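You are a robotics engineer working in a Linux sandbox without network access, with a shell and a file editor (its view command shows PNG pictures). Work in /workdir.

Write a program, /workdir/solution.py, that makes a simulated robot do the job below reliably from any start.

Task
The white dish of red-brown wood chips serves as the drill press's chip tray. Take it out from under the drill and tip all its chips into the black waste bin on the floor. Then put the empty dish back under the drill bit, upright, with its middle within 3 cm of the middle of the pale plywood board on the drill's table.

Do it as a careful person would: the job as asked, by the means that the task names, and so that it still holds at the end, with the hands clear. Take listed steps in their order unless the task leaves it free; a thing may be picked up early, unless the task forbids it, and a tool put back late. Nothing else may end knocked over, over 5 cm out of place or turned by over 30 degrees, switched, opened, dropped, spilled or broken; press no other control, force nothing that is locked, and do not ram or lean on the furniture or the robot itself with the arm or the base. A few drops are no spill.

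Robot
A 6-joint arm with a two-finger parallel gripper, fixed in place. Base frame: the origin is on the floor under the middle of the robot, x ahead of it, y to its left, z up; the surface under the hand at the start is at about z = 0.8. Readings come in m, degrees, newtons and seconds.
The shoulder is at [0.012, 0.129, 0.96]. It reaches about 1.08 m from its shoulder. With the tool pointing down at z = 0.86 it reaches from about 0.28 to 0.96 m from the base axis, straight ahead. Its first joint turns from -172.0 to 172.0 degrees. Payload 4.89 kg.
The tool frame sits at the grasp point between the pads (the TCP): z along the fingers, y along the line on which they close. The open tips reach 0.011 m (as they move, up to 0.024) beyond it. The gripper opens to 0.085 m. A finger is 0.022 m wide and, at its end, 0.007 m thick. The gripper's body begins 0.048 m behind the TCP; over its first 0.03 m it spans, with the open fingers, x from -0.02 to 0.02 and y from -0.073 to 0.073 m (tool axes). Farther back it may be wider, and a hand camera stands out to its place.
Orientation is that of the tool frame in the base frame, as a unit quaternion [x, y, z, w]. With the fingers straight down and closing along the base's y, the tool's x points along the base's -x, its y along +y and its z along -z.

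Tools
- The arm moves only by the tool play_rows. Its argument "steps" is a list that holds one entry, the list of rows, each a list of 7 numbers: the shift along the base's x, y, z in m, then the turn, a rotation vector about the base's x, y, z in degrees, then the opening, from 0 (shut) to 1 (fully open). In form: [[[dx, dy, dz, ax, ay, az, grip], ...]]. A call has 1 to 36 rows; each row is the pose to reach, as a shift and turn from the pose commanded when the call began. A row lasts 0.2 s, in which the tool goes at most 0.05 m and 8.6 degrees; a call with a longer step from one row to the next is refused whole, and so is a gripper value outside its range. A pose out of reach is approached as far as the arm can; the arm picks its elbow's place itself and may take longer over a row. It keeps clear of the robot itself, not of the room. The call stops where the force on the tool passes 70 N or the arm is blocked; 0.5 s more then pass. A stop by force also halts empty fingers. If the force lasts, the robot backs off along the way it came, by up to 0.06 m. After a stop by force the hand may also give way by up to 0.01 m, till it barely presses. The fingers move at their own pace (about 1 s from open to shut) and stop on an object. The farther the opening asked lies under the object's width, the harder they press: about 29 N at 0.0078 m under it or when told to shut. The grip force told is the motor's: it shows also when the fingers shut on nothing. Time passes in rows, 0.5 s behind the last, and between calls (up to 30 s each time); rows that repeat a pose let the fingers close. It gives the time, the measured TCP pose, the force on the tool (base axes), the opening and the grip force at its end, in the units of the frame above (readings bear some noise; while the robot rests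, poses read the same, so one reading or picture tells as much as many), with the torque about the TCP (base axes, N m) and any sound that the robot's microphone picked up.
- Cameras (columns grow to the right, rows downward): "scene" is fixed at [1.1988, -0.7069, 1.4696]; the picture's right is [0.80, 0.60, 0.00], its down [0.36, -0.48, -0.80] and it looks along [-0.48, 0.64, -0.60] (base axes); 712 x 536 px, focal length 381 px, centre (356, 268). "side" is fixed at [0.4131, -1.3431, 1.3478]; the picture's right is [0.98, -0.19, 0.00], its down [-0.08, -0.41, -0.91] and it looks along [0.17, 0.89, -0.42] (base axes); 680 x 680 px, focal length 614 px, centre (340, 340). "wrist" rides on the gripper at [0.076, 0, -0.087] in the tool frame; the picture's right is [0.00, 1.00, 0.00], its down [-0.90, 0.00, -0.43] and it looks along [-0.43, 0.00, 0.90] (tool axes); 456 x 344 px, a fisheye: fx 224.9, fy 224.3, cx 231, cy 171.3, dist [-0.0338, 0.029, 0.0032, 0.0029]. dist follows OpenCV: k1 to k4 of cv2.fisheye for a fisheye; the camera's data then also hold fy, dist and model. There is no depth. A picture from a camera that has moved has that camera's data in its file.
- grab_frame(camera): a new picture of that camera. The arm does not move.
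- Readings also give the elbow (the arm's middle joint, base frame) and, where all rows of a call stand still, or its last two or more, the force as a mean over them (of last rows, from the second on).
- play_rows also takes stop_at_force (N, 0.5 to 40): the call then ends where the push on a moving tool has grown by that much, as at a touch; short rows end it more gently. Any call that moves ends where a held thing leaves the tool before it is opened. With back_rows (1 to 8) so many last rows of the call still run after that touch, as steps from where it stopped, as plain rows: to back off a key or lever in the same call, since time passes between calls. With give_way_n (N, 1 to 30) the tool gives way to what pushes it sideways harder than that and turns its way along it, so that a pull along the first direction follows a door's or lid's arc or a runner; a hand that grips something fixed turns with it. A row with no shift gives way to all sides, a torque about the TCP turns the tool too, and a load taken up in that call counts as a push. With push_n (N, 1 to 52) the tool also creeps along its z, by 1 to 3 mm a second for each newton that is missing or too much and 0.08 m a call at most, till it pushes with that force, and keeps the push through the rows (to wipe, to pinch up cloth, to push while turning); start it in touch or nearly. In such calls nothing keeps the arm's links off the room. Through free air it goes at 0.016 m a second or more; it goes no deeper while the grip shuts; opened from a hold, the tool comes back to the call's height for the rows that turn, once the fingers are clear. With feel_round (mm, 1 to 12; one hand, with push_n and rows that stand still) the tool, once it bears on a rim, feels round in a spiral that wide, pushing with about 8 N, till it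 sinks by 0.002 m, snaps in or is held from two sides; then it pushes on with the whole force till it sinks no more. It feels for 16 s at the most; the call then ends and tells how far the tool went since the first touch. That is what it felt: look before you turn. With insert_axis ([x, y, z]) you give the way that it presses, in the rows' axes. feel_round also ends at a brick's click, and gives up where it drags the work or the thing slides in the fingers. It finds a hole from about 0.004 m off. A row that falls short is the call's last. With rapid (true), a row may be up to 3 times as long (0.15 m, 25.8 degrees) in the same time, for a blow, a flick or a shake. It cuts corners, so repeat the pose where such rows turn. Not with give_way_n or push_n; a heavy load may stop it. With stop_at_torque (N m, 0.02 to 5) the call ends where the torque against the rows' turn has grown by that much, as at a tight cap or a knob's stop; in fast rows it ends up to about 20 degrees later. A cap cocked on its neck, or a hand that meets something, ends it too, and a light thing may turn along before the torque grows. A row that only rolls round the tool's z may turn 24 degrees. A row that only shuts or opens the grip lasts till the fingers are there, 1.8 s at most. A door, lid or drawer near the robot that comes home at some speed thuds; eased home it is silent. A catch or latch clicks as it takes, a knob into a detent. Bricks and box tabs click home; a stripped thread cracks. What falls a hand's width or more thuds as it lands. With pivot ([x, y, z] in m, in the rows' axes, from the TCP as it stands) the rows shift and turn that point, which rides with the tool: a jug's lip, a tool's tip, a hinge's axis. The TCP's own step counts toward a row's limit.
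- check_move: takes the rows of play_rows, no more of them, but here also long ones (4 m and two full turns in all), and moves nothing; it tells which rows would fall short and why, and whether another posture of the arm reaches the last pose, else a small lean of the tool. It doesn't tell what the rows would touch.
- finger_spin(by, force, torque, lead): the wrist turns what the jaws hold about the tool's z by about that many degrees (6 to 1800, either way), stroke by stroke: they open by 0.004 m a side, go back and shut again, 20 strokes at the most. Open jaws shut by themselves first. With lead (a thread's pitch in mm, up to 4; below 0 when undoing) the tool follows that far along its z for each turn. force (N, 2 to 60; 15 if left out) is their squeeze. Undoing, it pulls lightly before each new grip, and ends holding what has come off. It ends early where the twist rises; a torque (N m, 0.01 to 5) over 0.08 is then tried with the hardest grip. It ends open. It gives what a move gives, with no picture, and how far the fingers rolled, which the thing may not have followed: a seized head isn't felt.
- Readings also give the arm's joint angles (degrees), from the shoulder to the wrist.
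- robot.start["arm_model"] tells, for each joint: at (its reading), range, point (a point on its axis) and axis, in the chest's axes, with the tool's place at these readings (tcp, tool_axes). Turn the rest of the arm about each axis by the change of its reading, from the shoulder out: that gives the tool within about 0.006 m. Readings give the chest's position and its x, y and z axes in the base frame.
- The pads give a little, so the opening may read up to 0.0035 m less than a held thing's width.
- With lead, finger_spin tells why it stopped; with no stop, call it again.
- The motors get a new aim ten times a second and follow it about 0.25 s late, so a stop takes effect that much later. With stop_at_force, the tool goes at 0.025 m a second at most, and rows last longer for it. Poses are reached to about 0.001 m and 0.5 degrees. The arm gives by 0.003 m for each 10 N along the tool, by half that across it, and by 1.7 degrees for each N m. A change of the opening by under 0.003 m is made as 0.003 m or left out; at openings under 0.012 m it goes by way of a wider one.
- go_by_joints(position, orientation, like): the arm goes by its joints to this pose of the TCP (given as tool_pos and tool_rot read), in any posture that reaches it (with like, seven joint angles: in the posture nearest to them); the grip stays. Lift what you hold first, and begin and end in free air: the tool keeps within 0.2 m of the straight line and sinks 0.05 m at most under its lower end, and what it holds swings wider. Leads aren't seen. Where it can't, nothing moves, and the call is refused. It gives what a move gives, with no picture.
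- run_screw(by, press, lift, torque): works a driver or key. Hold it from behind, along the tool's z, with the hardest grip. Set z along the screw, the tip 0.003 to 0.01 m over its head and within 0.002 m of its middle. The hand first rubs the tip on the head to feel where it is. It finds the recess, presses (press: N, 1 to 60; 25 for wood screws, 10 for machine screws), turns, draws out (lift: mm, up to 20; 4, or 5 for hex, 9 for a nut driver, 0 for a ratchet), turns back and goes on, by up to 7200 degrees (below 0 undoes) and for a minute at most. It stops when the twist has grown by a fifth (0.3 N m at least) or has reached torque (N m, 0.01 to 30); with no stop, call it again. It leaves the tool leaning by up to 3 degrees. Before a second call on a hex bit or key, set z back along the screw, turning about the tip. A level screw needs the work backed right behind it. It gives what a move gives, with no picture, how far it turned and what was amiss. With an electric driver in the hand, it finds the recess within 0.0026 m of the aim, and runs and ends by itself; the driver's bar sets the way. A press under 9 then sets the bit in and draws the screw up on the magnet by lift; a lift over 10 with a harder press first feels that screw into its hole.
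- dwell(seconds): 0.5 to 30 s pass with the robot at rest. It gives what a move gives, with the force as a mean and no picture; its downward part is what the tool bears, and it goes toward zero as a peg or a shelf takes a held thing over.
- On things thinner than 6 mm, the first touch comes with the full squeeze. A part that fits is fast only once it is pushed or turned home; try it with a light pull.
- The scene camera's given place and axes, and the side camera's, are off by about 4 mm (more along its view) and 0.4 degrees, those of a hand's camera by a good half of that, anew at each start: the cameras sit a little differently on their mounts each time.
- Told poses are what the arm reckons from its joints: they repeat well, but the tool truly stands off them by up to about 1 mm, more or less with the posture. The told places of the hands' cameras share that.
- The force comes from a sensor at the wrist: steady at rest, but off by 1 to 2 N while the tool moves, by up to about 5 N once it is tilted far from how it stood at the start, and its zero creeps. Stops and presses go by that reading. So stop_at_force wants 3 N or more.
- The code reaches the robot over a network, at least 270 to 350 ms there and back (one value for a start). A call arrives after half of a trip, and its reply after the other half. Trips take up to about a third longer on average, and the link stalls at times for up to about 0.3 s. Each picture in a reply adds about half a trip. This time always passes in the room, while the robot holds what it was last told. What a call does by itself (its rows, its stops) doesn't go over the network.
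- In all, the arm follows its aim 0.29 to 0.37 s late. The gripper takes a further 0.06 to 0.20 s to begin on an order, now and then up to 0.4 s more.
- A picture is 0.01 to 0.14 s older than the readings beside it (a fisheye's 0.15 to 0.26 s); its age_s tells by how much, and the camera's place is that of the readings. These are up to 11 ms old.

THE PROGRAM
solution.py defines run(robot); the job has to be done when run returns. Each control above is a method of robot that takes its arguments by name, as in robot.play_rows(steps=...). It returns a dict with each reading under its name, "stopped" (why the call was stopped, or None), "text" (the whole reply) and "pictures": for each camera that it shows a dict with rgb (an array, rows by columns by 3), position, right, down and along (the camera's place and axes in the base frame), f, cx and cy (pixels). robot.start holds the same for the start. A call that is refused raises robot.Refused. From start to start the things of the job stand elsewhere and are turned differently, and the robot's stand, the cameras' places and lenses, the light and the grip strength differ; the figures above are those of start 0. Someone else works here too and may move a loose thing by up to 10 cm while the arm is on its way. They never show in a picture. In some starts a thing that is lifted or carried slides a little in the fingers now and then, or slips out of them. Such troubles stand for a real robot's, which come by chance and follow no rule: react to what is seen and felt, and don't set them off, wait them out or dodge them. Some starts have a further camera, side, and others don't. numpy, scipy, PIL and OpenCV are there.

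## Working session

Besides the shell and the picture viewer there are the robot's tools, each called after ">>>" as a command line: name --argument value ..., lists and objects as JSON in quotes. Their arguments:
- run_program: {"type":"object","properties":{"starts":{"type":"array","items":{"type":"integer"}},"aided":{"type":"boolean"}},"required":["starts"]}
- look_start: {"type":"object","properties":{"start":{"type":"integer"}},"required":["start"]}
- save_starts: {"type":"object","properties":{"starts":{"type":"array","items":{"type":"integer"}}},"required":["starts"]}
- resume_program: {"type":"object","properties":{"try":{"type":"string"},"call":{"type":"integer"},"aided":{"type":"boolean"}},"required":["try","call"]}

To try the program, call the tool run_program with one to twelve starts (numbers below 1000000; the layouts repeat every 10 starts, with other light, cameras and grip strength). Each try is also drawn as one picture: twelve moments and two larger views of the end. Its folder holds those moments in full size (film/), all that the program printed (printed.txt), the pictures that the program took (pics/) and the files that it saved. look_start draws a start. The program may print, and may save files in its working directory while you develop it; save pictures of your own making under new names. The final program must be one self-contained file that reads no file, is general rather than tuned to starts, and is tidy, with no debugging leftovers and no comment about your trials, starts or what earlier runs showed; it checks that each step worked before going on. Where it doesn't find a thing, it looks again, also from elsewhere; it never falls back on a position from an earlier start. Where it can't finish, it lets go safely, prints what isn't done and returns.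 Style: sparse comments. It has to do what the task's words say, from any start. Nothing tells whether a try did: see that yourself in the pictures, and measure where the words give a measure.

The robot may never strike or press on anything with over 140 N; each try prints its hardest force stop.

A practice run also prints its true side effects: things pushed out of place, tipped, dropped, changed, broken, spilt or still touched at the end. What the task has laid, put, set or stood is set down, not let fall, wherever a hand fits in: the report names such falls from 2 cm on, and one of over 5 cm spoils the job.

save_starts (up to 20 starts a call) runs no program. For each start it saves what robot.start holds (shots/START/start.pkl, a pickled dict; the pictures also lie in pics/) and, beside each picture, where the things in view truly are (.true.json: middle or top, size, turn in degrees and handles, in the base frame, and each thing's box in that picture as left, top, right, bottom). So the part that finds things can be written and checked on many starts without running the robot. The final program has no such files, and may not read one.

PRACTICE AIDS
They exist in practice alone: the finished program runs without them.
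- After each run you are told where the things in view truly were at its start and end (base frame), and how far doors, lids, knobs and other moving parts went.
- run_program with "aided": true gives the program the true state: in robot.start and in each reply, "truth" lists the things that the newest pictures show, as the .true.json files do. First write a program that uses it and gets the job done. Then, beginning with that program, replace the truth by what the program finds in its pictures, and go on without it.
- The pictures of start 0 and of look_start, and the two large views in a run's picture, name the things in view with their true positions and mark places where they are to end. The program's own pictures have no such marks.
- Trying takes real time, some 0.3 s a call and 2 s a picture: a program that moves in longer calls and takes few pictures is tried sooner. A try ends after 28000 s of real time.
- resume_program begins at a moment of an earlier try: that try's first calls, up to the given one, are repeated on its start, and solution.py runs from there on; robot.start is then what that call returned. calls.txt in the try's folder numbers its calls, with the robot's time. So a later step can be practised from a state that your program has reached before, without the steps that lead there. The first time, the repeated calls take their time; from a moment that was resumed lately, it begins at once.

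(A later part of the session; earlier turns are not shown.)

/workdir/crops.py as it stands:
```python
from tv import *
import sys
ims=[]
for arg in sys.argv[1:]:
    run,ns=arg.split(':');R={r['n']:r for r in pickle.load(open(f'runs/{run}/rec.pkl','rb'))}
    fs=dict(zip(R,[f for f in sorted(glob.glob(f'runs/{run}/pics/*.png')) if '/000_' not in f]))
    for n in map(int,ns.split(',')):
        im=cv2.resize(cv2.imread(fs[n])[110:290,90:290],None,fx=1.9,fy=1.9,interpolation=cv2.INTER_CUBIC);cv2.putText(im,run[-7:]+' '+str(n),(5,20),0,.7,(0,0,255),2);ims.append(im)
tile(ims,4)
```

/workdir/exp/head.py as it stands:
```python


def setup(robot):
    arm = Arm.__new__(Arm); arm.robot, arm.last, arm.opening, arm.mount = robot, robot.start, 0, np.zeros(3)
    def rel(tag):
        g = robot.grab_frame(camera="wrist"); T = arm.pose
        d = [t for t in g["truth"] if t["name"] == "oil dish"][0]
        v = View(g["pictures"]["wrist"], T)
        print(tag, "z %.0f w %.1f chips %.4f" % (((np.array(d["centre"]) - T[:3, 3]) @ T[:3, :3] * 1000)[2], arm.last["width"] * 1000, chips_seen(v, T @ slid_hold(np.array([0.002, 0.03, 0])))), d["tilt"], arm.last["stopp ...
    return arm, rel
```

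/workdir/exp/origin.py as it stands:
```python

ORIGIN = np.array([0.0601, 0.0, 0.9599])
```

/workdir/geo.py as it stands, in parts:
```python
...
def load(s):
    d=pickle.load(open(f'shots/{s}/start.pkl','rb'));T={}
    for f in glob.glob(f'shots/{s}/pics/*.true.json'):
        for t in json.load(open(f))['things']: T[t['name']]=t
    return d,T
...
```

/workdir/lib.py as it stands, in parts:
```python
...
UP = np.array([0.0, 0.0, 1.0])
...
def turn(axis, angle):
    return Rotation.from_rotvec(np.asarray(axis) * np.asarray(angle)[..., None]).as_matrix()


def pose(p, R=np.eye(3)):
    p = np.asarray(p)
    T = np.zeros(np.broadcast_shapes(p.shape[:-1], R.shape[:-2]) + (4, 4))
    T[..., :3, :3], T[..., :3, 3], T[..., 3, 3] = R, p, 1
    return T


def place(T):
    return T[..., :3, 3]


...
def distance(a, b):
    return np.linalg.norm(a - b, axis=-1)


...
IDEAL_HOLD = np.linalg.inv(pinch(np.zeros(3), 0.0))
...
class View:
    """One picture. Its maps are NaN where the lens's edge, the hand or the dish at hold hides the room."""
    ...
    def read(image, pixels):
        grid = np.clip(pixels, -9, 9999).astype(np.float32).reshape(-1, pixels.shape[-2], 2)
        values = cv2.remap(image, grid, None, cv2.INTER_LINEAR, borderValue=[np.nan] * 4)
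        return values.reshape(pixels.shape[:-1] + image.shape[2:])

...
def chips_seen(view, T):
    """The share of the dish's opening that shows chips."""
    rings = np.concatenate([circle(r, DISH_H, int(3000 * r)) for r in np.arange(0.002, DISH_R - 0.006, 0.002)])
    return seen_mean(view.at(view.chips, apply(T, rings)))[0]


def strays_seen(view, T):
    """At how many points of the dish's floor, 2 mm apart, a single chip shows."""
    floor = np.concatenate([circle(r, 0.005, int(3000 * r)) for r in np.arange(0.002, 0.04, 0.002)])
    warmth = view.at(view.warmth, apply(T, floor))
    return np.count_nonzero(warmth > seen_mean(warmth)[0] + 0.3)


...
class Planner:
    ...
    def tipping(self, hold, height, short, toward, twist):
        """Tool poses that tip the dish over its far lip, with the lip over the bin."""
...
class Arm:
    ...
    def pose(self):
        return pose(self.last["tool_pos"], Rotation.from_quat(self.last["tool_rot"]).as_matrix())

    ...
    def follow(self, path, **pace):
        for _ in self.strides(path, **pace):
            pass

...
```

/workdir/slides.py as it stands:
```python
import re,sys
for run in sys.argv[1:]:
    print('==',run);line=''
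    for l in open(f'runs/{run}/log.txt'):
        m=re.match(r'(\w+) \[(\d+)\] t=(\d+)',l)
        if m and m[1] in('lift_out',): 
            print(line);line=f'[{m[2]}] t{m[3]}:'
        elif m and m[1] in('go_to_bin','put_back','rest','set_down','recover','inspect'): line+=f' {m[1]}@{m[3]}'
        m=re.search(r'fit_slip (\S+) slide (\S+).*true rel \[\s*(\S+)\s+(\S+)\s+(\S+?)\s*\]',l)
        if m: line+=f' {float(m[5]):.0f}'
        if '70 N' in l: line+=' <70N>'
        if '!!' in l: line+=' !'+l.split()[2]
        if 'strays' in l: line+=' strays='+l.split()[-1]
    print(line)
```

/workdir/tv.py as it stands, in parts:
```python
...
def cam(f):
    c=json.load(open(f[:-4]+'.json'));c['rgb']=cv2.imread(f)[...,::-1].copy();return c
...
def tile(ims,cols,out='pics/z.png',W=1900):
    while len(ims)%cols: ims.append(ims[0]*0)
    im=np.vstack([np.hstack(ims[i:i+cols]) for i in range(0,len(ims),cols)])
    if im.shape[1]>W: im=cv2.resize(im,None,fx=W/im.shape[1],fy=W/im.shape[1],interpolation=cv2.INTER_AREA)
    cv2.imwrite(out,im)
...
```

>>> run_program --starts '[13,16,17,19,21]' --aided true

```text
start 13: the program ran to its end; ended at 362 s after 151 calls; force stops 0; side effects: none; picture: runs/020_start13/film.png
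truly, at the start (base frame, m): oil dish middle [0.68, 0.571, 0.999], turned -102.0 degrees; waste bin middle [0.734, -0.341, 0.175], turned -66.0 degrees; plywood backer board top [0.725, 0.513, 0.982], turned -45.0 degrees; drill press switch middle [0.679, 0.476, 1.332], turned to -25.0 degrees (shut -25.0, open 25.0); quill lock lever middle [0.681, 0.576, 1.28], turned to 70.0 degrees (shut 0.0, open 70.0); drill chuck middle [0.742, 0.53, 1.181], turned to 0.0 degrees (shut 0.0, open 360.0); drill quill middle [0.742, 0.53, 1.289], slid to 0.0 (shut 0.0, open 0.06)
truly, at the end (base frame, m): oil dish middle [0.736, 0.516, 0.999], turned 23.0 degrees; waste bin middle [0.734, -0.341, 0.175], turned -66.0 degrees; plywood backer board top [0.726, 0.514, 0.982], turned -45.0 degrees; drill chuck middle [0.742, 0.53, 1.181], turned to 0.0 degrees (shut 0.0, open 360.0); drill press switch middle [0.679, 0.476, 1.332], turned to -25.0 degrees (shut -25.0, open 25.0); quill lock lever middle [0.681, 0.576, 1.28], turned to 70.0 degrees (shut 0.0, open 70.0); drill quill middle [0.742, 0.53, 1.289], slid to 0.0 (shut 0.0, open 0.06); plywood board middle [0.727, 0.513, 0.978], turned -45.0 degrees; grip mat middle [0.743, 0.509, 0.972], its own corners [[0.504, 0.56, 0.972], [0.787, 0.277, 0.972], [0.943, 0.415, 0.972], [0.714, 0.771, 0.972]], 100% lying open; drill press table middle [0.743, 0.522, 0.954], slid to 0.0 (shut 0.0, open 0.04); feed handle middle [0.853, 0.491, 1.327], turned to 0.0 degrees (shut 0.0, open 170.0)
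truly, parts that move: drill press switch turns from -25 (shut) to 25 (open) degrees: -25 at the start, -25 to -25 on the way, -25 at the end; quill lock lever turns from 0 (shut) to 70 (open) degrees: 70 at the start, 70 to 70 on the way, 70 at the end; drill chuck turns from 0 (shut) to 360 (open) degrees: 0 at the start, 0 to 0 on the way, 0 at the end; drill quill slides from 0 (shut) to 60 (open) mm: 0 at the start, 0 to 0 on the way, 0 at the end; feed handle turns from 0 (shut) to 170 (open) degrees: 0 at the start, 0 to 0 on the way, 0 at the end; drill press table slides from 0 (shut) to 40 (open) mm: 0 at the start, 0 to 0 on the way, 0 at the end; table crank turns from 0 (shut) to 1800 (open) degrees: 0 at the start, 0 to 0.1 on the way, 0.1 at the end; support roller turns from 0 (shut) to 360 (open) degrees: -0 at the start, -0 to -0 on the way, -0 at the end
   [109] strays_seen 3
   [149] strays_seen 0
END t=362 calls 151

start 16: the program ran to its end; ended at 341 s after 137 calls; force stops 0; side effects: none; picture: runs/020_start16/film.png
truly, at the start (base frame, m): oil dish middle [0.702, 0.475, 0.999], turned -84.0 degrees; waste bin middle [0.61, -0.323, 0.175], turned -5.0 degrees; plywood backer board top [0.655, 0.514, 0.982], turned -45.0 degrees
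truly, at the end (base frame, m): oil dish middle [0.658, 0.517, 0.999], turned 55.0 degrees; waste bin middle [0.61, -0.323, 0.175], turned -5.0 degrees; plywood backer board top [0.655, 0.514, 0.982], turned -45.0 degrees; drill chuck middle [0.672, 0.531, 1.181], turned to 0.0 degrees (shut 0.0, open 360.0); drill press switch middle [0.608, 0.477, 1.332], turned to -25.0 degrees (shut -25.0, open 25.0); quill lock lever middle [0.61, 0.576, 1.28], turned to 70.0 degrees (shut 0.0, open 70.0); drill quill middle [0.672, 0.531, 1.289], slid to 0.0 (shut 0.0, open 0.06); plywood board middle [0.656, 0.513, 0.978], turned -45.0 degrees; grip mat middle [0.672, 0.509, 0.972], its own corners [[0.433, 0.56, 0.972], [0.717, 0.277, 0.972], [0.872, 0.416, 0.972], [0.643, 0.771, 0.972]], 100% lying open; drill press table middle [0.672, 0.522, 0.954], slid to 0.0 (shut 0.0, open 0.04); feed handle middle [0.782, 0.491, 1.327], turned to 0.0 degrees (shut 0.0, open 170.0)
truly, parts that move: drill press switch turns from -25 (shut) to 25 (open) degrees: -25 at the start, -25 to -25 on the way, -25 at the end; quill lock lever turns from 0 (shut) to 70 (open) degrees: 70 at the start, 70 to 70 on the way, 70 at the end; drill quill slides from 0 (shut) to 60 (open) mm: 0 at the start, 0 to 0 on the way, 0 at the end; drill chuck turns from 0 (shut) to 360 (open) degrees: 0 at the start, 0 to 0 on the way, 0 at the end; feed handle turns from 0 (shut) to 170 (open) degrees: 0 at the start, 0 to 0 on the way, 0 at the end; drill press table slides from 0 (shut) to 40 (open) mm: 0 at the start, 0 to 0 on the way, 0 at the end; support roller turns from 0 (shut) to 360 (open) degrees: -0 at the start, -0 to -0 on the way, -0 at the end; table crank turns from 0 (shut) to 1800 (open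) degrees: 0 at the start, 0 to 0 on the way, 0 at the end
   [135] strays_seen 2
Not done: a few chips still cling to the dish.
END t=340 calls 137

start 17: the program ran to its end; ended at 201 s after 89 calls; force stops 0; side effects: none; picture: runs/020_start17/film.png
truly, at the start (base frame, m): oil dish middle [0.654, 0.568, 0.999], turned -135.0 degrees; waste bin middle [0.665, -0.124, 0.175], turned 160.0 degrees; plywood backer board top [0.69, 0.478, 0.982], turned -45.0 degrees
truly, at the end (base frame, m): oil dish middle [0.697, 0.484, 0.999], turned -80.0 degrees; waste bin middle [0.665, -0.124, 0.175], turned 160.0 degrees; plywood backer board top [0.69, 0.478, 0.982], turned -45.0 degrees; drill chuck middle [0.707, 0.495, 1.181], turned to 0.0 degrees (shut 0.0, open 360.0); drill press switch middle [0.643, 0.441, 1.332], turned to -25.0 degrees (shut -25.0, open 25.0); quill lock lever middle [0.645, 0.541, 1.28], turned to 70.0 degrees (shut 0.0, open 70.0); drill quill middle [0.707, 0.495, 1.289], slid to 0.0 (shut 0.0, open 0.06); plywood board middle [0.691, 0.477, 0.978], turned -45.0 degrees; grip mat middle [0.707, 0.474, 0.972], its own corners [[0.468, 0.525, 0.972], [0.752, 0.242, 0.972], [0.907, 0.38, 0.972], [0.679, 0.736, 0.972]], 100% lying open; drill press table middle [0.708, 0.487, 0.954], slid to 0.0 (shut 0.0, open 0.04); feed handle middle [0.817, 0.456, 1.327], turned to 0.0 degrees (shut 0.0, open 170.0)
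truly, parts that move: drill press switch turns from -25 (shut) to 25 (open) degrees: -25 at the start, -25 to -25 on the way, -25 at the end; quill lock lever turns from 0 (shut) to 70 (open) degrees: 70 at the start, 70 to 70 on the way, 70 at the end; drill quill slides from 0 (shut) to 60 (open) mm: 0 at the start, 0 to 0 on the way, 0 at the end; drill chuck turns from 0 (shut) to 360 (open) degrees: 0 at the start, 0 to 0 on the way, 0 at the end; feed handle turns from 0 (shut) to 170 (open) degrees: 0 at the start, 0 to 0 on the way, 0 at the end; drill press table slides from 0 (shut) to 40 (open) mm: 0 at the start, 0 to 0 on the way, 0 at the end; table crank turns from 0 (shut) to 1800 (open) degrees: 0 at the start, 0 to 0 on the way, 0 at the end; support roller turns from 0 (shut) to 360 (open) degrees: -0 at the start, -0 to -0 on the way, -0 at the end
   [87] strays_seen 0
END t=200 calls 89

start 19: the program ran to its end; ended at 190 s after 84 calls; force stops 0; side effects: none; picture: runs/020_start19/film.png
truly, at the start (base frame, m): oil dish middle [0.745, 0.487, 0.999], turned -30.0 degrees; waste bin middle [0.869, -0.471, 0.175], turned -89.0 degrees; plywood backer board top [0.761, 0.478, 0.982], turned -45.0 degrees
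truly, at the end (base frame, m): oil dish middle [0.765, 0.483, 0.999], turned 10.0 degrees; waste bin middle [0.869, -0.471, 0.175], turned -89.0 degrees; plywood backer board top [0.761, 0.478, 0.982], turned -45.0 degrees; drill chuck middle [0.778, 0.495, 1.181], turned to 0.0 degrees (shut 0.0, open 360.0); drill press switch middle [0.714, 0.441, 1.332], turned to -25.0 degrees (shut -25.0, open 25.0); quill lock lever middle [0.716, 0.541, 1.28], turned to 70.0 degrees (shut 0.0, open 70.0); drill quill middle [0.778, 0.495, 1.289], slid to 0.0 (shut 0.0, open 0.06); plywood board middle [0.762, 0.477, 0.978], turned -45.0 degrees; grip mat middle [0.778, 0.474, 0.972], its own corners [[0.539, 0.525, 0.972], [0.822, 0.242, 0.972], [0.978, 0.38, 0.972], [0.749, 0.736, 0.972]], 100% lying open; drill press table middle [0.778, 0.487, 0.954], slid to 0.0 (shut 0.0, open 0.04); feed handle middle [0.888, 0.456, 1.327], turned to 0.0 degrees (shut 0.0, open 170.0)
truly, parts that move: drill press switch turns from -25 (shut) to 25 (open) degrees: -25 at the start, -25 to -25 on the way, -25 at the end; quill lock lever turns from 0 (shut) to 70 (open) degrees: 70 at the start, 70 to 70 on the way, 70 at the end; drill chuck turns from 0 (shut) to 360 (open) degrees: 0 at the start, 0 to 0 on the way, 0 at the end; drill quill slides from 0 (shut) to 60 (open) mm: 0 at the start, 0 to 0 on the way, 0 at the end; feed handle turns from 0 (shut) to 170 (open) degrees: 0 at the start, 0 to 0 on the way, 0 at the end; drill press table slides from 0 (shut) to 40 (open) mm: 0 at the start, 0 to 0 on the way, 0 at the end; table crank turns from 0 (shut) to 1800 (open) degrees: 0 at the start, 0 to 0 on the way, 0 at the end; support roller turns from 0 (shut) to 360 (open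) degrees: -0 at the start, -0 to -0 on the way, -0 at the end
   [82] strays_seen 0
END t=189 calls 84

start 21: the program ran to its end; ended at 229 s after 100 calls; force stops 0; side effects: none; picture: runs/020_start21/film.png
truly, at the start (base frame, m): oil dish middle [0.021, 0.698, 0.999], turned 0.0 degrees; waste bin middle [0.836, 0.269, 0.175], turned -111.0 degrees; plywood backer board top [0.05, 0.726, 0.982], turned 0.0 degrees; drill press switch middle [0.043, 0.667, 1.332], turned to -25.0 degrees (shut -25.0, open 25.0); drill quill middle [0.05, 0.75, 1.289], slid to 0.0 (shut 0.0, open 0.06); drill chuck middle [0.05, 0.75, 1.181], turned to 0.0 degrees (shut 0.0, open 360.0); quill lock lever middle [-0.026, 0.739, 1.28], turned to 70.0 degrees (shut 0.0, open 70.0); feed handle middle [0.156, 0.8, 1.327], turned to 0.0 degrees (shut 0.0, open 170.0); plywood board middle [0.051, 0.726, 0.978], turned 0.0 degrees; grip mat middle [0.065, 0.735, 0.972], its own corners [[-0.14, 0.602, 0.972], [0.261, 0.602, 0.972], [0.273, 0.81, 0.972], [-0.14, 0.9, 0.972]], 100% lying open; drill press table middle [0.056, 0.745, 0.954], slid to 0.0 (shut 0.0, open 0.04)
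truly, at the end (base frame, m): oil dish middle [0.05, 0.733, 0.999], turned 43.0 degrees; waste bin middle [0.836, 0.269, 0.175], turned -111.0 degrees; plywood backer board top [0.05, 0.729, 0.982], turned 0.0 degrees; drill chuck middle [0.05, 0.75, 1.181], turned to 0.0 degrees (shut 0.0, open 360.0); drill press switch middle [0.043, 0.667, 1.332], turned to -25.0 degrees (shut -25.0, open 25.0); quill lock lever middle [-0.026, 0.739, 1.28], turned to 70.0 degrees (shut 0.0, open 70.0); drill quill middle [0.05, 0.75, 1.289], slid to 0.0 (shut 0.0, open 0.06); plywood board middle [0.052, 0.728, 0.978], turned 0.0 degrees; grip mat middle [0.065, 0.736, 0.972], its own corners [[-0.14, 0.603, 0.972], [0.261, 0.603, 0.972], [0.273, 0.811, 0.972], [-0.14, 0.901, 0.972]], 100% lying open; drill press table middle [0.056, 0.745, 0.954], slid to 0.0 (shut 0.0, open 0.04); feed handle middle [0.156, 0.8, 1.327], turned to 0.0 degrees (shut 0.0, open 170.0)
truly, parts that move: drill press switch turns from -25 (shut) to 25 (open) degrees: -25 at the start, -25 to -25 on the way, -25 at the end; drill quill slides from 0 (shut) to 60 (open) mm: 0 at the start, 0 to 0 on the way, 0 at the end; drill chuck turns from 0 (shut) to 360 (open) degrees: 0 at the start, 0 to 0 on the way, 0 at the end; quill lock lever turns from 0 (shut) to 70 (open) degrees: 70 at the start, 70 to 70 on the way, 70 at the end; feed handle turns from 0 (shut) to 170 (open) degrees: 0 at the start, 0 to 0 on the way, 0 at the end; drill press table slides from 0 (shut) to 40 (open) mm: 0 at the start, 0 to 0 on the way, 0 at the end; table crank turns from 0 (shut) to 1800 (open) degrees: 0 at the start, 0 to 0 on the way, 0 at the end; support roller turns from 0 (shut) to 360 (open) degrees: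 -0 at the start, -0 to -0 on the way, -0 at the end
   [98] strays_seen 0
END t=228 calls 100
```

```bash
cd /workdir; cat > strays.sh <<'EOF'
#!/bin/bash
args=""
for r in "$@"; do args="$args $r:$(grep -h "chips_seen\|strays" runs/$r/log.txt | sed 's/.*\[\([0-9]*\)\].*/\1/' | uniq | paste -sd,)"; done
python3 crops.py $args
EOF
chmod +x strays.sh; python3 slides.py 020_start13 020_start16 020_start17 020_start19 020_start21; grep -h "chips_seen" runs/020_start1[36]/log.txt | cut -c1-60| tr '\n' ' '; ./strays.sh 020_start13 020_start16; grep -h fit_board runs/020*/log.txt | cut -c1-120
```

```text
== 020_start13
 28
[16] t30: 28 28 go_to_bin@39 28 28 27 28 27 !Regrip rest@78 28 28 set_down@87 29
[50] t114: 30 go_to_bin@119 29 28 29 29 !Regrip rest@152 29 30 set_down@162 28
[80] t190: 29 go_to_bin@194 29 29 29 30 put_back@227 30 30 29 29 29 set_down@252 inspect@260 strays=3 28
[116] t276: 28 28 go_to_bin@284 28 27 28 27 27 put_back@324 28 28 28 27 27 set_down@350 inspect@358 strays=0
== 020_start16
 28
[17] t33: 28 28 go_to_bin@42 29 29 28 28 28 !Regrip rest@81 28 28 set_down@91 28
[50] t118: 28 go_to_bin@122 28 29 28 28 !Regrip rest@156 28 28 set_down@166 27
[78] t191: 28 go_to_bin@195 28 28 28 28 !Regrip rest@229 28 28 set_down@239 27
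[106] t264: 27 go_to_bin@269 28 28 28 28 put_back@303 28 28 28 28 28 set_down@329 inspect@337 strays=2
== 020_start17
 28
[21] t37: 28 28 go_to_bin@47 28 29 29 29 29 29 !Regrip rest@88 29 28 set_down@97 28
[58] t126: 28 go_to_bin@131 28 29 28 put_back@161 28 28 29 28 28 28 set_down@189 inspect@197 strays=0
== 020_start19
 29
[17] t31: 29 29 go_to_bin@38 29 29 29 27 28 !Regrip rest@81 28 28 set_down@90 28
[51] t113: 28 go_to_bin@117 28 28 28 29 put_back@155 29 29 29 29 29 set_down@179 inspect@186 strays=0
== 020_start21
 28
[17] t32: 28 28 go_to_bin@40 28 28 28 28 28 29 29 !Regrip rest@90 29 29 set_down@101 28
[57] t128: 28 go_to_bin@132 28 27 28 28 27 put_back@175 28 28 27 28 28 28 28 28 28 set_down@217 inspect@225 strays=0
   [64] chips_seen 0.0099    [94] chips_seen 0.0000    [134] chips_seen 0.0000    [149] chips_seen 0.0000    [64] chips_seen 0.0114    [92] chips_seen 0.0076    [120] chips_seen 0.0047    [3] fit_board 0.95 [ 0.7333  0.5129  0.9821 -0.7873] err [ 8.3 -0.1  0.1]
   [5] fit_board 0.95 [ 0.7324  0.5128  0.9822 -0.788 ] err [ 7.4 -0.2  0.2]
   [102] fit_board 1.00 [ 0.731   0.5137  0.9822 -0.789 ] err [6.  0.7 0.2]
   [142] fit_board 1.00 [ 0.732   0.5141  0.9822 -0.79  ] err [6.  1.1 0.2]
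   [151] fit_board 0.94 [ 0.7323  0.5137  0.9822 -0.78  ] err [ 6.3 -0.3  0.2]
   [3] fit_board 1.00 [ 0.6569  0.5152  0.9793 -0.7915] err [ 1.9  1.2 -2.7]
   [5] fit_board 0.98 [ 0.6566  0.5152  0.9798 -0.7907] err [ 1.6  1.2 -2.2]
   [128] fit_board 1.00 [ 0.657   0.5159  0.9798 -0.795 ] err [ 3.   2.9 -2.2]
   [137] fit_board 0.96 [ 0.6567  0.5158  0.9798 -0.792 ] err [ 1.7  1.8 -2.2]
   [3] fit_board 0.93 [ 0.6926  0.4822  0.9786 -0.7838] err [ 2.6  4.2 -3.4]
   [5] fit_board 0.89 [ 0.6921  0.4821  0.9792 -0.783 ] err [ 2.1  4.1 -2.8]
   [80] fit_board 1.00 [ 0.6936  0.483   0.9792 -0.7868] err [ 3.6  5.  -2.8]
   [89] fit_board 0.93 [ 0.6922  0.4828  0.9792 -0.7837] err [ 2.2  4.8 -2.8]
   [3] fit_board 1.00 [ 0.7647  0.4801  0.9804 -0.7881] err [ 3.7  2.1 -1.6]
   [5] fit_board 1.00 [ 0.7643  0.4806  0.9806 -0.782 ] err [ 3.3  2.6 -1.4]
   [75] fit_board 1.00 [ 0.7658  0.4819  0.9806 -0.7973] err [ 4.8  3.9 -1.4]
   [84] fit_board 0.94 [ 0.7643  0.4797  0.9806 -0.7895] err [ 3.3  1.7 -1.4]
   [4] fit_board 1.00 [0.0496 0.7285 0.9793 0.0021] err [-0.4  2.5 -2.7]
   [6] fit_board 1.00 [0.0496 0.7282 0.9802 0.0015] err [-0.4  2.2 -1.8]
   [91] fit_board 1.00 [ 0.0497  0.7295  0.9802 -0.0022] err [-0.3  3.5 -1.8]
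   [100] fit_board 0.96 [ 0.0496  0.7306  0.9802 -0.0016] err [-0.4  1.6 -1.8]
```

View /workdir/pics/z.png

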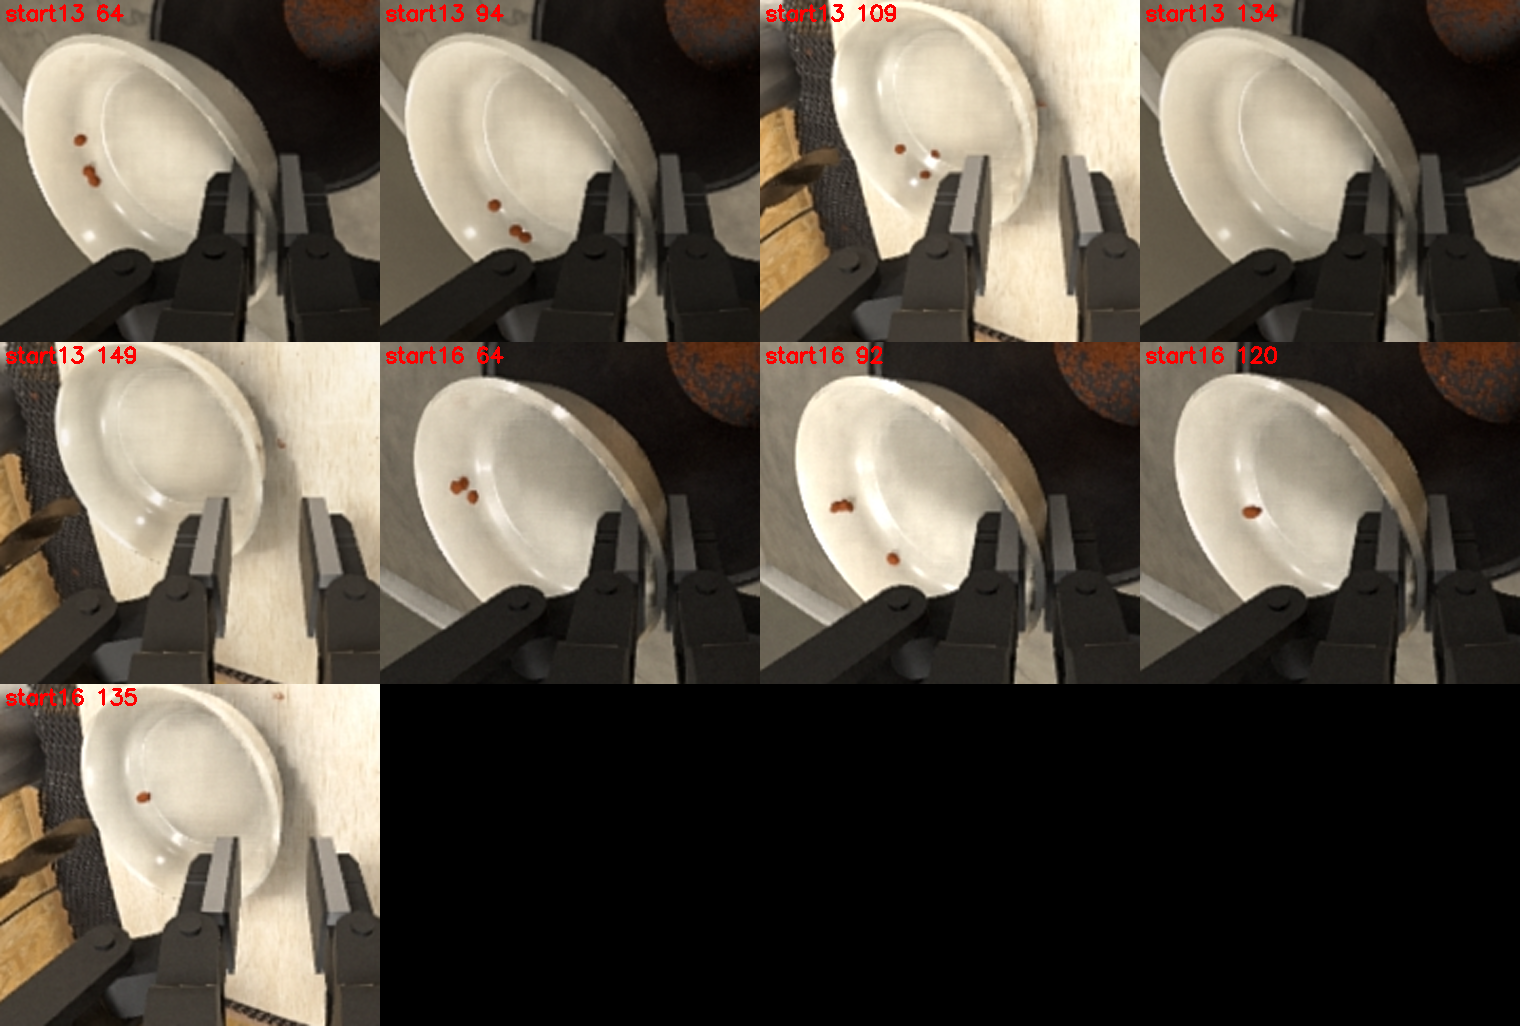

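```bash
cd /workdir && sed -n '/^lift_out \[50\]/,/chips_seen/p' runs/020_start16/log.txt | cut -c1-150; cat > exp/tip.py <<'EOF'


def run(robot):
    arm, rel = setup(robot)
    plan = Planner.__new__(Planner)
    plan.origin = ORIGIN; plan.bin = np.array([0.6088, -0.32, 0])
    hold = IDEAL_HOLD
    tip = plan.tipping(hold, 0.18, 0, np.radians(250), 0)
    print(distance(place(tip[0]), place(arm.pose)))
    for k in list(range(3, 20)) + [16, 13, 10, 7, 4, 0]:
        arm.follow(tip[k:k+1], speed=0.1, spin=15); rel(k)
EOF
python3 - <<'EOF'
import pickle
from lib import *
p=Planner(pickle.load(open('shots/16/start.pkl','rb')));print(p.origin)
open('exp/origin.py','w').write("\nORIGIN = np.array(%s)\n"%p.origin.tolist())
EOF
cat lib.py exp/origin.py exp/head.py exp/tip.py > solution.py
```

```text
lift_out [50] t=118 [0.582 0.179 0.827]
   [53] fit_slip 0.43 slide -3.9 [-1.3  0. ] est rel [  0.  -35.9  25.6] w 0.0059 true rel [ -1.4 -36.3  28.4] tilt 0 foot 0.85 at [0.58 0.18 0.88]
empty [53] t=122 [0.582 0.179 0.877]
go_to_bin [53] t=122 [0.582 0.179 0.877]
   pour [0.18 0.  ] [250.   0.] way 0.63
   [55] fit_slip 0.37 slide -2.4 [-0.5  0.5] est rel [  0.1 -36.2  26.7] w 0.0059 true rel [ -0.6 -35.5  28.4] tilt 1 foot 0.849 at [ 0.66 -0.01  0.88
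   [57] fit_slip 0.37 slide -2.2 [-0.7  0. ] est rel [  0.  -36.1  27. ] w 0.0059 true rel [ -1.4 -35.8  28.7] tilt 1 foot 0.67 at [ 0.67 -0.12  0.7 ]
   [57] spot_bin 0.24 [ 0.605  -0.3212  0.    ] err [-5.   1.8]
   [59] fit_slip 0.43 slide -1.7 [-0.4  0. ] est rel [  0.  -36.2  27.2] w 0.0059 true rel [ -1.  -36.5  28.3] tilt 1 foot 0.494 at [ 0.66 -0.24  0.52
   [59] spot_bin 0.38 [ 0.6087 -0.3212  0.    ] err [-1.3  1.8]
   [64] fit_slip 0.39 slide -2.9 [-1.1 -0.6] est rel [ -0.2 -36.   26.5] w 0.0059 true rel [ -1.1 -35.8  28.3] tilt 1 foot 0.493 at [ 0.66 -0.24  0.52
   [64] chips_seen 0.0114
[6.000e-02 1.000e-04 9.599e-01]
```

>>> resume_program --try "020_start16" --call 59 --aided true

```text
start 16: the program ran to its end; ended at 207 s after 46 calls; force stops 0; side effects: oil dish is still touched; picture: runs/021_start16/film.png
truly, at the start (base frame, m): oil dish middle [0.702, 0.475, 0.999], turned -84.0 degrees; waste bin middle [0.61, -0.323, 0.175], turned -5.0 degrees; plywood backer board top [0.655, 0.514, 0.982], turned -45.0 degrees
truly, at the end (base frame, m): oil dish middle [0.634, -0.265, 0.514], turned 137.0 degrees; waste bin middle [0.61, -0.323, 0.175], turned -5.0 degrees; plywood backer board top [0.654, 0.513, 0.982], turned -45.0 degrees
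truly, parts that move: drill press switch turns from -25 (shut) to 25 (open) degrees: -25 at the start, -25 to -25 on the way, -25 at the end; quill lock lever turns from 0 (shut) to 70 (open) degrees: 70 at the start, 70 to 70 on the way, 70 at the end; drill quill slides from 0 (shut) to 60 (open) mm: 0 at the start, 0 to 0 on the way, 0 at the end; drill chuck turns from 0 (shut) to 360 (open) degrees: 0 at the start, 0 to 0 on the way, 0 at the end; feed handle turns from 0 (shut) to 170 (open) degrees: 0 at the start, 0 to 0 on the way, 0 at the end; drill press table slides from 0 (shut) to 40 (open) mm: 0 at the start, 0 to 0 on the way, 0 at the end; support roller turns from 0 (shut) to 360 (open) degrees: -0 at the start, -0 to -0 on the way, -0 at the end; table crank turns from 0 (shut) to 1800 (open) degrees: 0 at the start, 0 to 0 on the way, 0 at the end
0.004737367094097295
3 z 28 w 5.9 chips 0.0000 20 None 138.3
4 z 28 w 5.9 chips 0.0000 28 None 140.9
5 z 28 w 5.9 chips 0.0057 35 None 143.7
6 z 28 w 5.9 chips 0.0092 42 None 146.5
7 z 28 w 5.9 chips 0.0151 49 None 149.1
8 z 28 w 5.9 chips 0.0157 56 None 152.0
9 z 28 w 5.9 chips 0.0656 63 None 154.8
10 z 29 w 5.9 chips 0.0631 70 None 157.5
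11 z 28 w 5.9 chips 0.0646 77 None 160.2
12 z 28 w 5.9 chips 0.0675 84 None 163.0
13 z 28 w 5.9 chips 0.0652 91 None 165.6
14 z 28 w 5.9 chips 0.0642 98 None 168.4
15 z 28 w 5.9 chips 0.0824 105 None 171.2
16 z 28 w 5.9 chips 0.0816 112 None 173.9
17 z 28 w 5.9 chips 0.0754 119 None 176.6
18 z 29 w 5.9 chips 0.0778 125 None 179.2
19 z 28 w 5.9 chips 0.0027 133 None 182.0
16 z 28 w 5.9 chips 0.0032 112 None 186.1
13 z 28 w 5.9 chips 0.0028 91 None 190.0
10 z 28 w 5.9 chips 0.0026 70 None 194.0
7 z 28 w 5.9 chips 0.0021 49 None 198.2
4 z 28 w 5.9 chips 0.0017 28 None 202.0
0 z 28 w 5.9 chips 0.0014 0 None 206.5
```

```bash
cd /workdir && cat > seq.py_ <<'EOF'
from tv import *
import sys
fs=sorted(glob.glob(f'runs/{sys.argv[1]}/pics/*wrist.png'))[-int(sys.argv[2]):]
ims=[]
for i,f in enumerate(fs):
    im=cv2.resize(cv2.imread(f)[115:275,90:260],None,fx=1.85,fy=1.85,interpolation=cv2.INTER_CUBIC);cv2.putText(im,str(i),(5,20),0,.7,(0,0,255),2);ims.append(im)
tile(ims,6)
EOF
mv seq.py_ seqpics.py; python3 seqpics.py $(ls runs | tail -1) 23
```

```text
(no output)
```

View /workdir/pics/z.png

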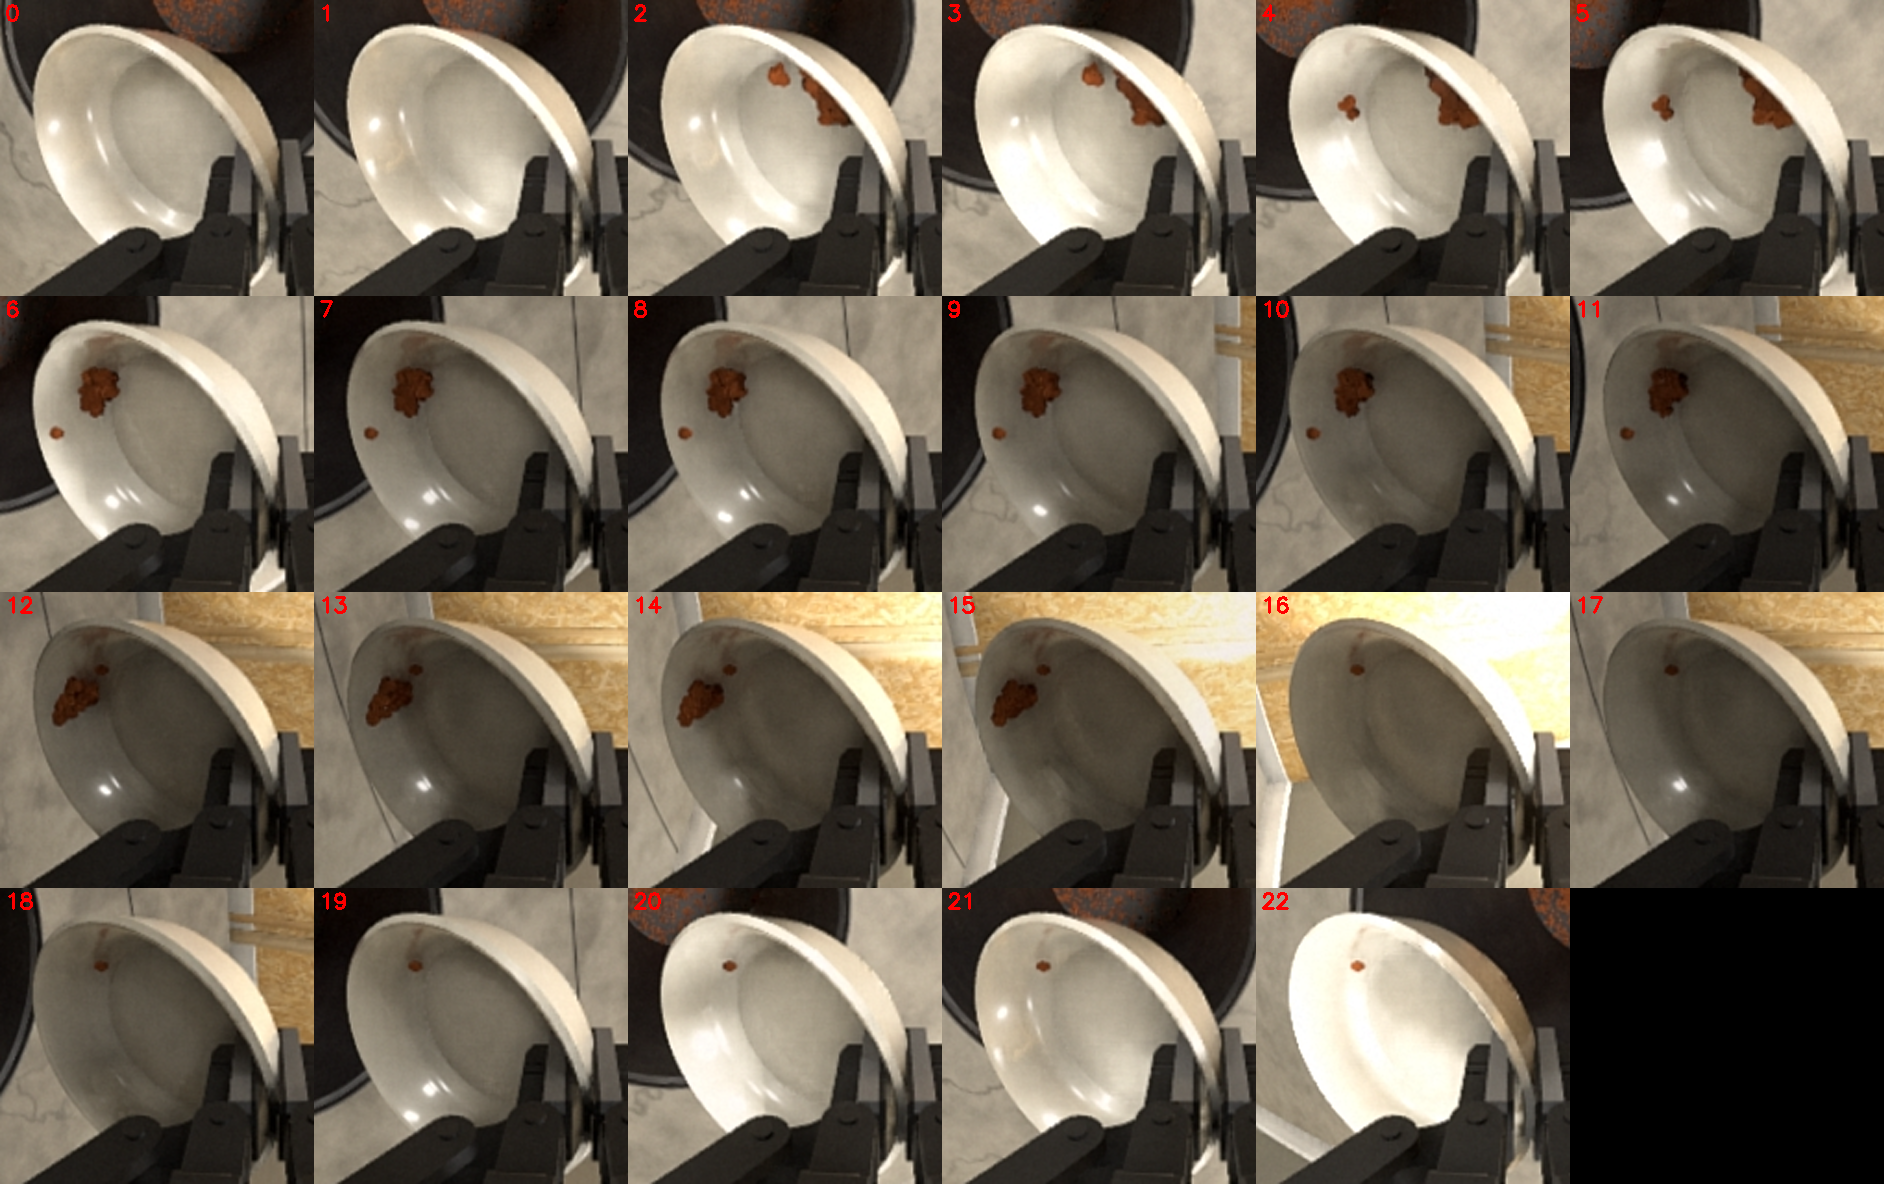

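```bash
cd /workdir && cat > exp/tip.py <<'EOF'


def run(robot):
    arm, rel = setup(robot)
    plan = Planner.__new__(Planner)
    plan.origin = ORIGIN; plan.bin = np.array([0.6088, -0.32, 0])
    hold = IDEAL_HOLD
    tip = plan.tipping(hold, 0.18, 0, np.radians(250), 0)
    print(distance(place(tip[0]), place(arm.pose)))
    arm.follow(tip, speed=0.1, spin=25); rel("tipped")
    for a in (40, 70, 90, 110, 130, 150, 170, 110, 60, 0):
        arm.follow([tip[-1] @ pose(np.zeros(3), turn(UP, np.radians(a)))], spin=30); rel(a)
    arm.follow(tip[::-1], speed=0.1, spin=25); rel("level")
EOF
cat lib.py exp/origin.py exp/head.py exp/tip.py > solution.py
```

```text
(no output)
```

>>> resume_program --try "020_start16" --call 64 --aided true

```text
start 16: the program ran to its end; ended at 212 s after 26 calls; force stops 0; side effects: oil dish is still touched; picture: runs/022_start16/film.png
truly, at the start (base frame, m): oil dish middle [0.702, 0.475, 0.999], turned -84.0 degrees; waste bin middle [0.61, -0.323, 0.175], turned -5.0 degrees; plywood backer board top [0.655, 0.514, 0.982], turned -45.0 degrees
truly, at the end (base frame, m): oil dish middle [0.634, -0.264, 0.514], turned 138.0 degrees; waste bin middle [0.61, -0.323, 0.175], turned -5.0 degrees; plywood backer board top [0.654, 0.513, 0.982], turned -45.0 degrees
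0.0047847388460162035
tipped z 28 w 5.9 chips 0.0098 133 None 166.2
40 z 29 w 5.9 chips 0.0116 126 None 170.0
70 z 29 w 5.9 chips 0.0000 115 None 173.4
90 z 29 w 5.9 chips 0.0000 107 None 176.3
110 z 28 w 5.9 chips 0.0000 99 None 179.3
130 z 28 w 5.9 chips 0.0000 92 None 182.2
150 z 29 w 5.9 chips 0.0000 86 None 185.1
170 z 29 w 5.9 chips 0.0000 84 None 188.2
110 z 28 w 5.9 chips 0.0000 99 None 192.8
60 z 28 w 5.9 chips 0.0000 119 None 197.1
0 z 28 w 5.9 chips 0.0000 133 None 201.6
level z 28 w 5.9 chips 0.0000 0 None 211.5
```

```bash
cd /workdir && python3 seqpics.py $(ls runs | tail -1) 12
```

```text
(no output)
```

View /workdir/pics/z.png

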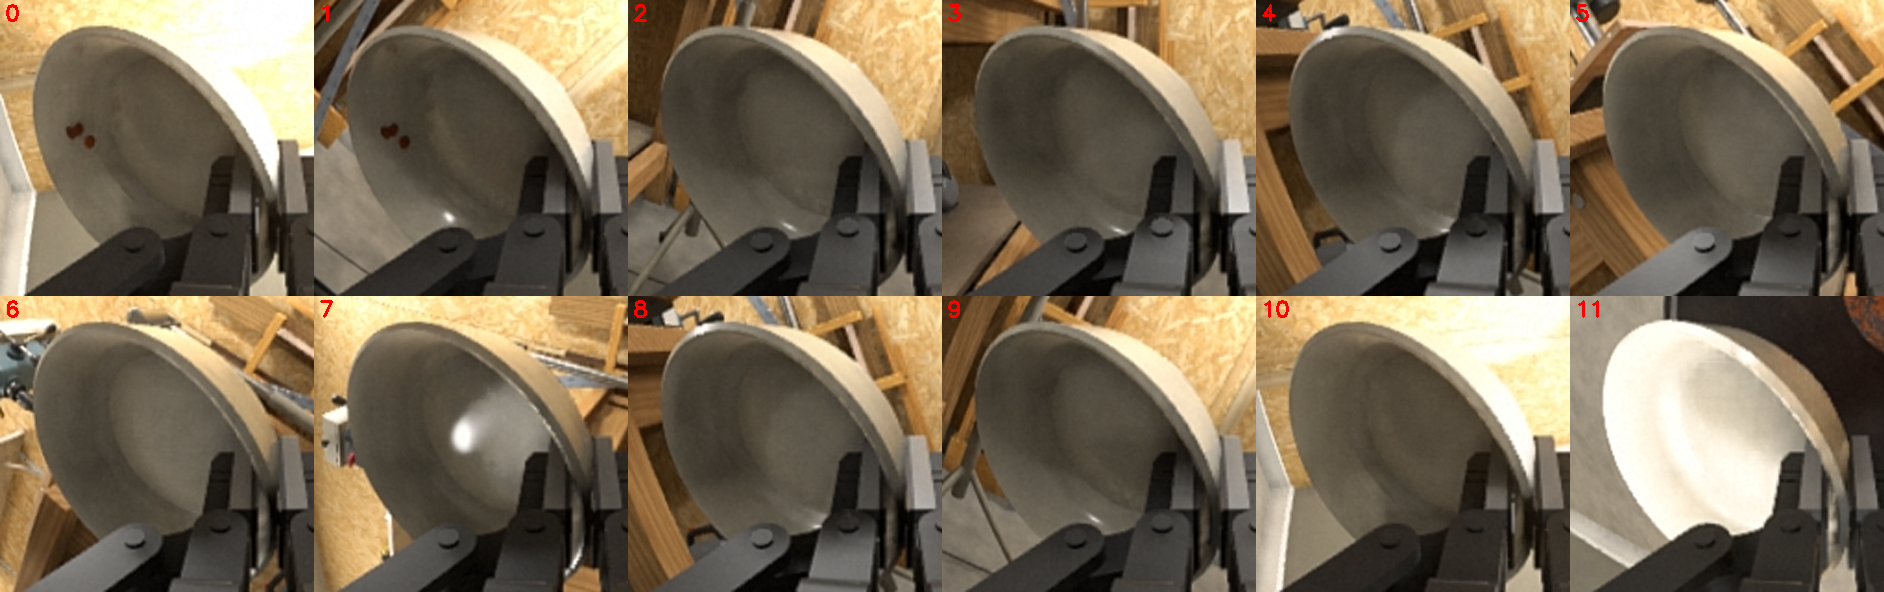

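```bash
cd /workdir && cat > t17.py <<'EOF'
from tv import *
import ast
for run in sorted(glob.glob('runs/010*')+glob.glob('runs/016*')+glob.glob('runs/019*')+glob.glob('runs/020*')):
    rec=pickle.load(open(f'{run}/rec.pkl','rb'));fs=[f for f in sorted(glob.glob(f'{run}/pics/*.png')) if '/000_' not in f]
    log=open(f'{run}/log.txt').read()
    st={int(a):int(b) for a,b in re.findall(r'\[(\d+)\] strays_seen (\d+)',log)}
    ch={int(a):float(b) for a,b in re.findall(r'\[(\d+)\] chips_seen (\S+)',log) if int(a) not in st}
    out=[]
    for r,f in zip(rec,fs):
        n=r['n']
        if n in st:
            at=np.array(re.search(r'\[%d\] fit_standing \S+ \[(.*?)\]'%n,log)[1].split(),float)
            v=View(cam(f));out.append('S%d:%d/%d/%.4f'%(n,st[n],strays_seen(v,pose(at)),chips_seen(v,pose(at))))
        if n in ch:
            v=View(cam(f));out.append('h%d:%.4f/%.4f'%(n,ch[n],chips_seen(v,r['tool']@r['hold'])))
    print(run[5:],*out)
EOF
python3 t17.py
```

```text
010_start3 h40:0.0000/0.0000 S61:32/39/0.0000 h90:0.0013/0.0009 h105:0.0000/0.0000 S118:0/0/0.0000
010_start6 h34:0.0000/0.0000 S49:22/29/0.0000 h76:0.0218/0.0094 h85:0.0093/0.0041 S100:0/0/0.0031
010_start7 h80:0.0000/0.0000 S97:8/22/0.0007 h187:0.0213/0.0111 h213:0.0107/0.0053 h239:0.0000/0.0000 S313:0/0/0.0000
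010_start9 h97:0.0000/0.0000 S143:12/12/0.0000 h176:0.0000/0.0000 S199:0/0/0.0000
016_start10 h35:0.0000/0.0000 S48:22/28/0.0041 h73:0.0000/0.0000 S86:0/0/0.0000
016_start12 h36:0.0050/0.0024 h43:0.0047/0.0018 S56:49/65/0.0046 h81:0.0151/0.0072 h88:0.0016/0.0008 S101:11/9/0.0000 h126:0.0000/0.0000 S141:0/0/0.0000
016_start14 h36:0.0159/0.0068 h43:0.0000/0.0000 S58:36/47/0.0032 h84:0.0211/0.0079 h91:0.0068/0.0034 S106:0/2/0.0029 h133:0.0000/0.0000 S150:0/0/0.0000
016_start15 h36:0.0000/0.0000 S53:14/22/0.0006 h78:0.0047/0.0022 h87:0.0047/0.0018 S100:3/3/0.0001 h125:0.0000/0.0000 S155:0/0/0.0000
016_start18 h40:0.0000/0.0000 S61:20/31/0.0016
019_start14 h39:0.0000/0.0000 S56:55/61/0.0045 h86:0.0042/0.0017 h98:0.0048/0.0022 S113:11/11/0.0004 h141:0.0000/0.0000 S156:0/0/0.0000
019_start18 h43:0.0000/0.0000 S64:35/45/0.0036 h113:0.0000/0.0000 S153:0/0/0.0000
020_start13 h64:0.0099/0.0053 h94:0.0000/0.0054 S109:3/2/0.0012 h134:0.0000/0.0000 S149:0/0/0.0000
020_start16 h64:0.0114/0.0047 h92:0.0076/0.0051 h120:0.0047/0.0021 S135:2/6/0.0015
020_start17 h70:0.0000/0.0000 S87:0/0/0.0000
020_start19 h67:0.0000/0.0002 S82:0/0/0.0000
020_start21 h75:0.0000/0.0000 S98:0/0/0.0000
```

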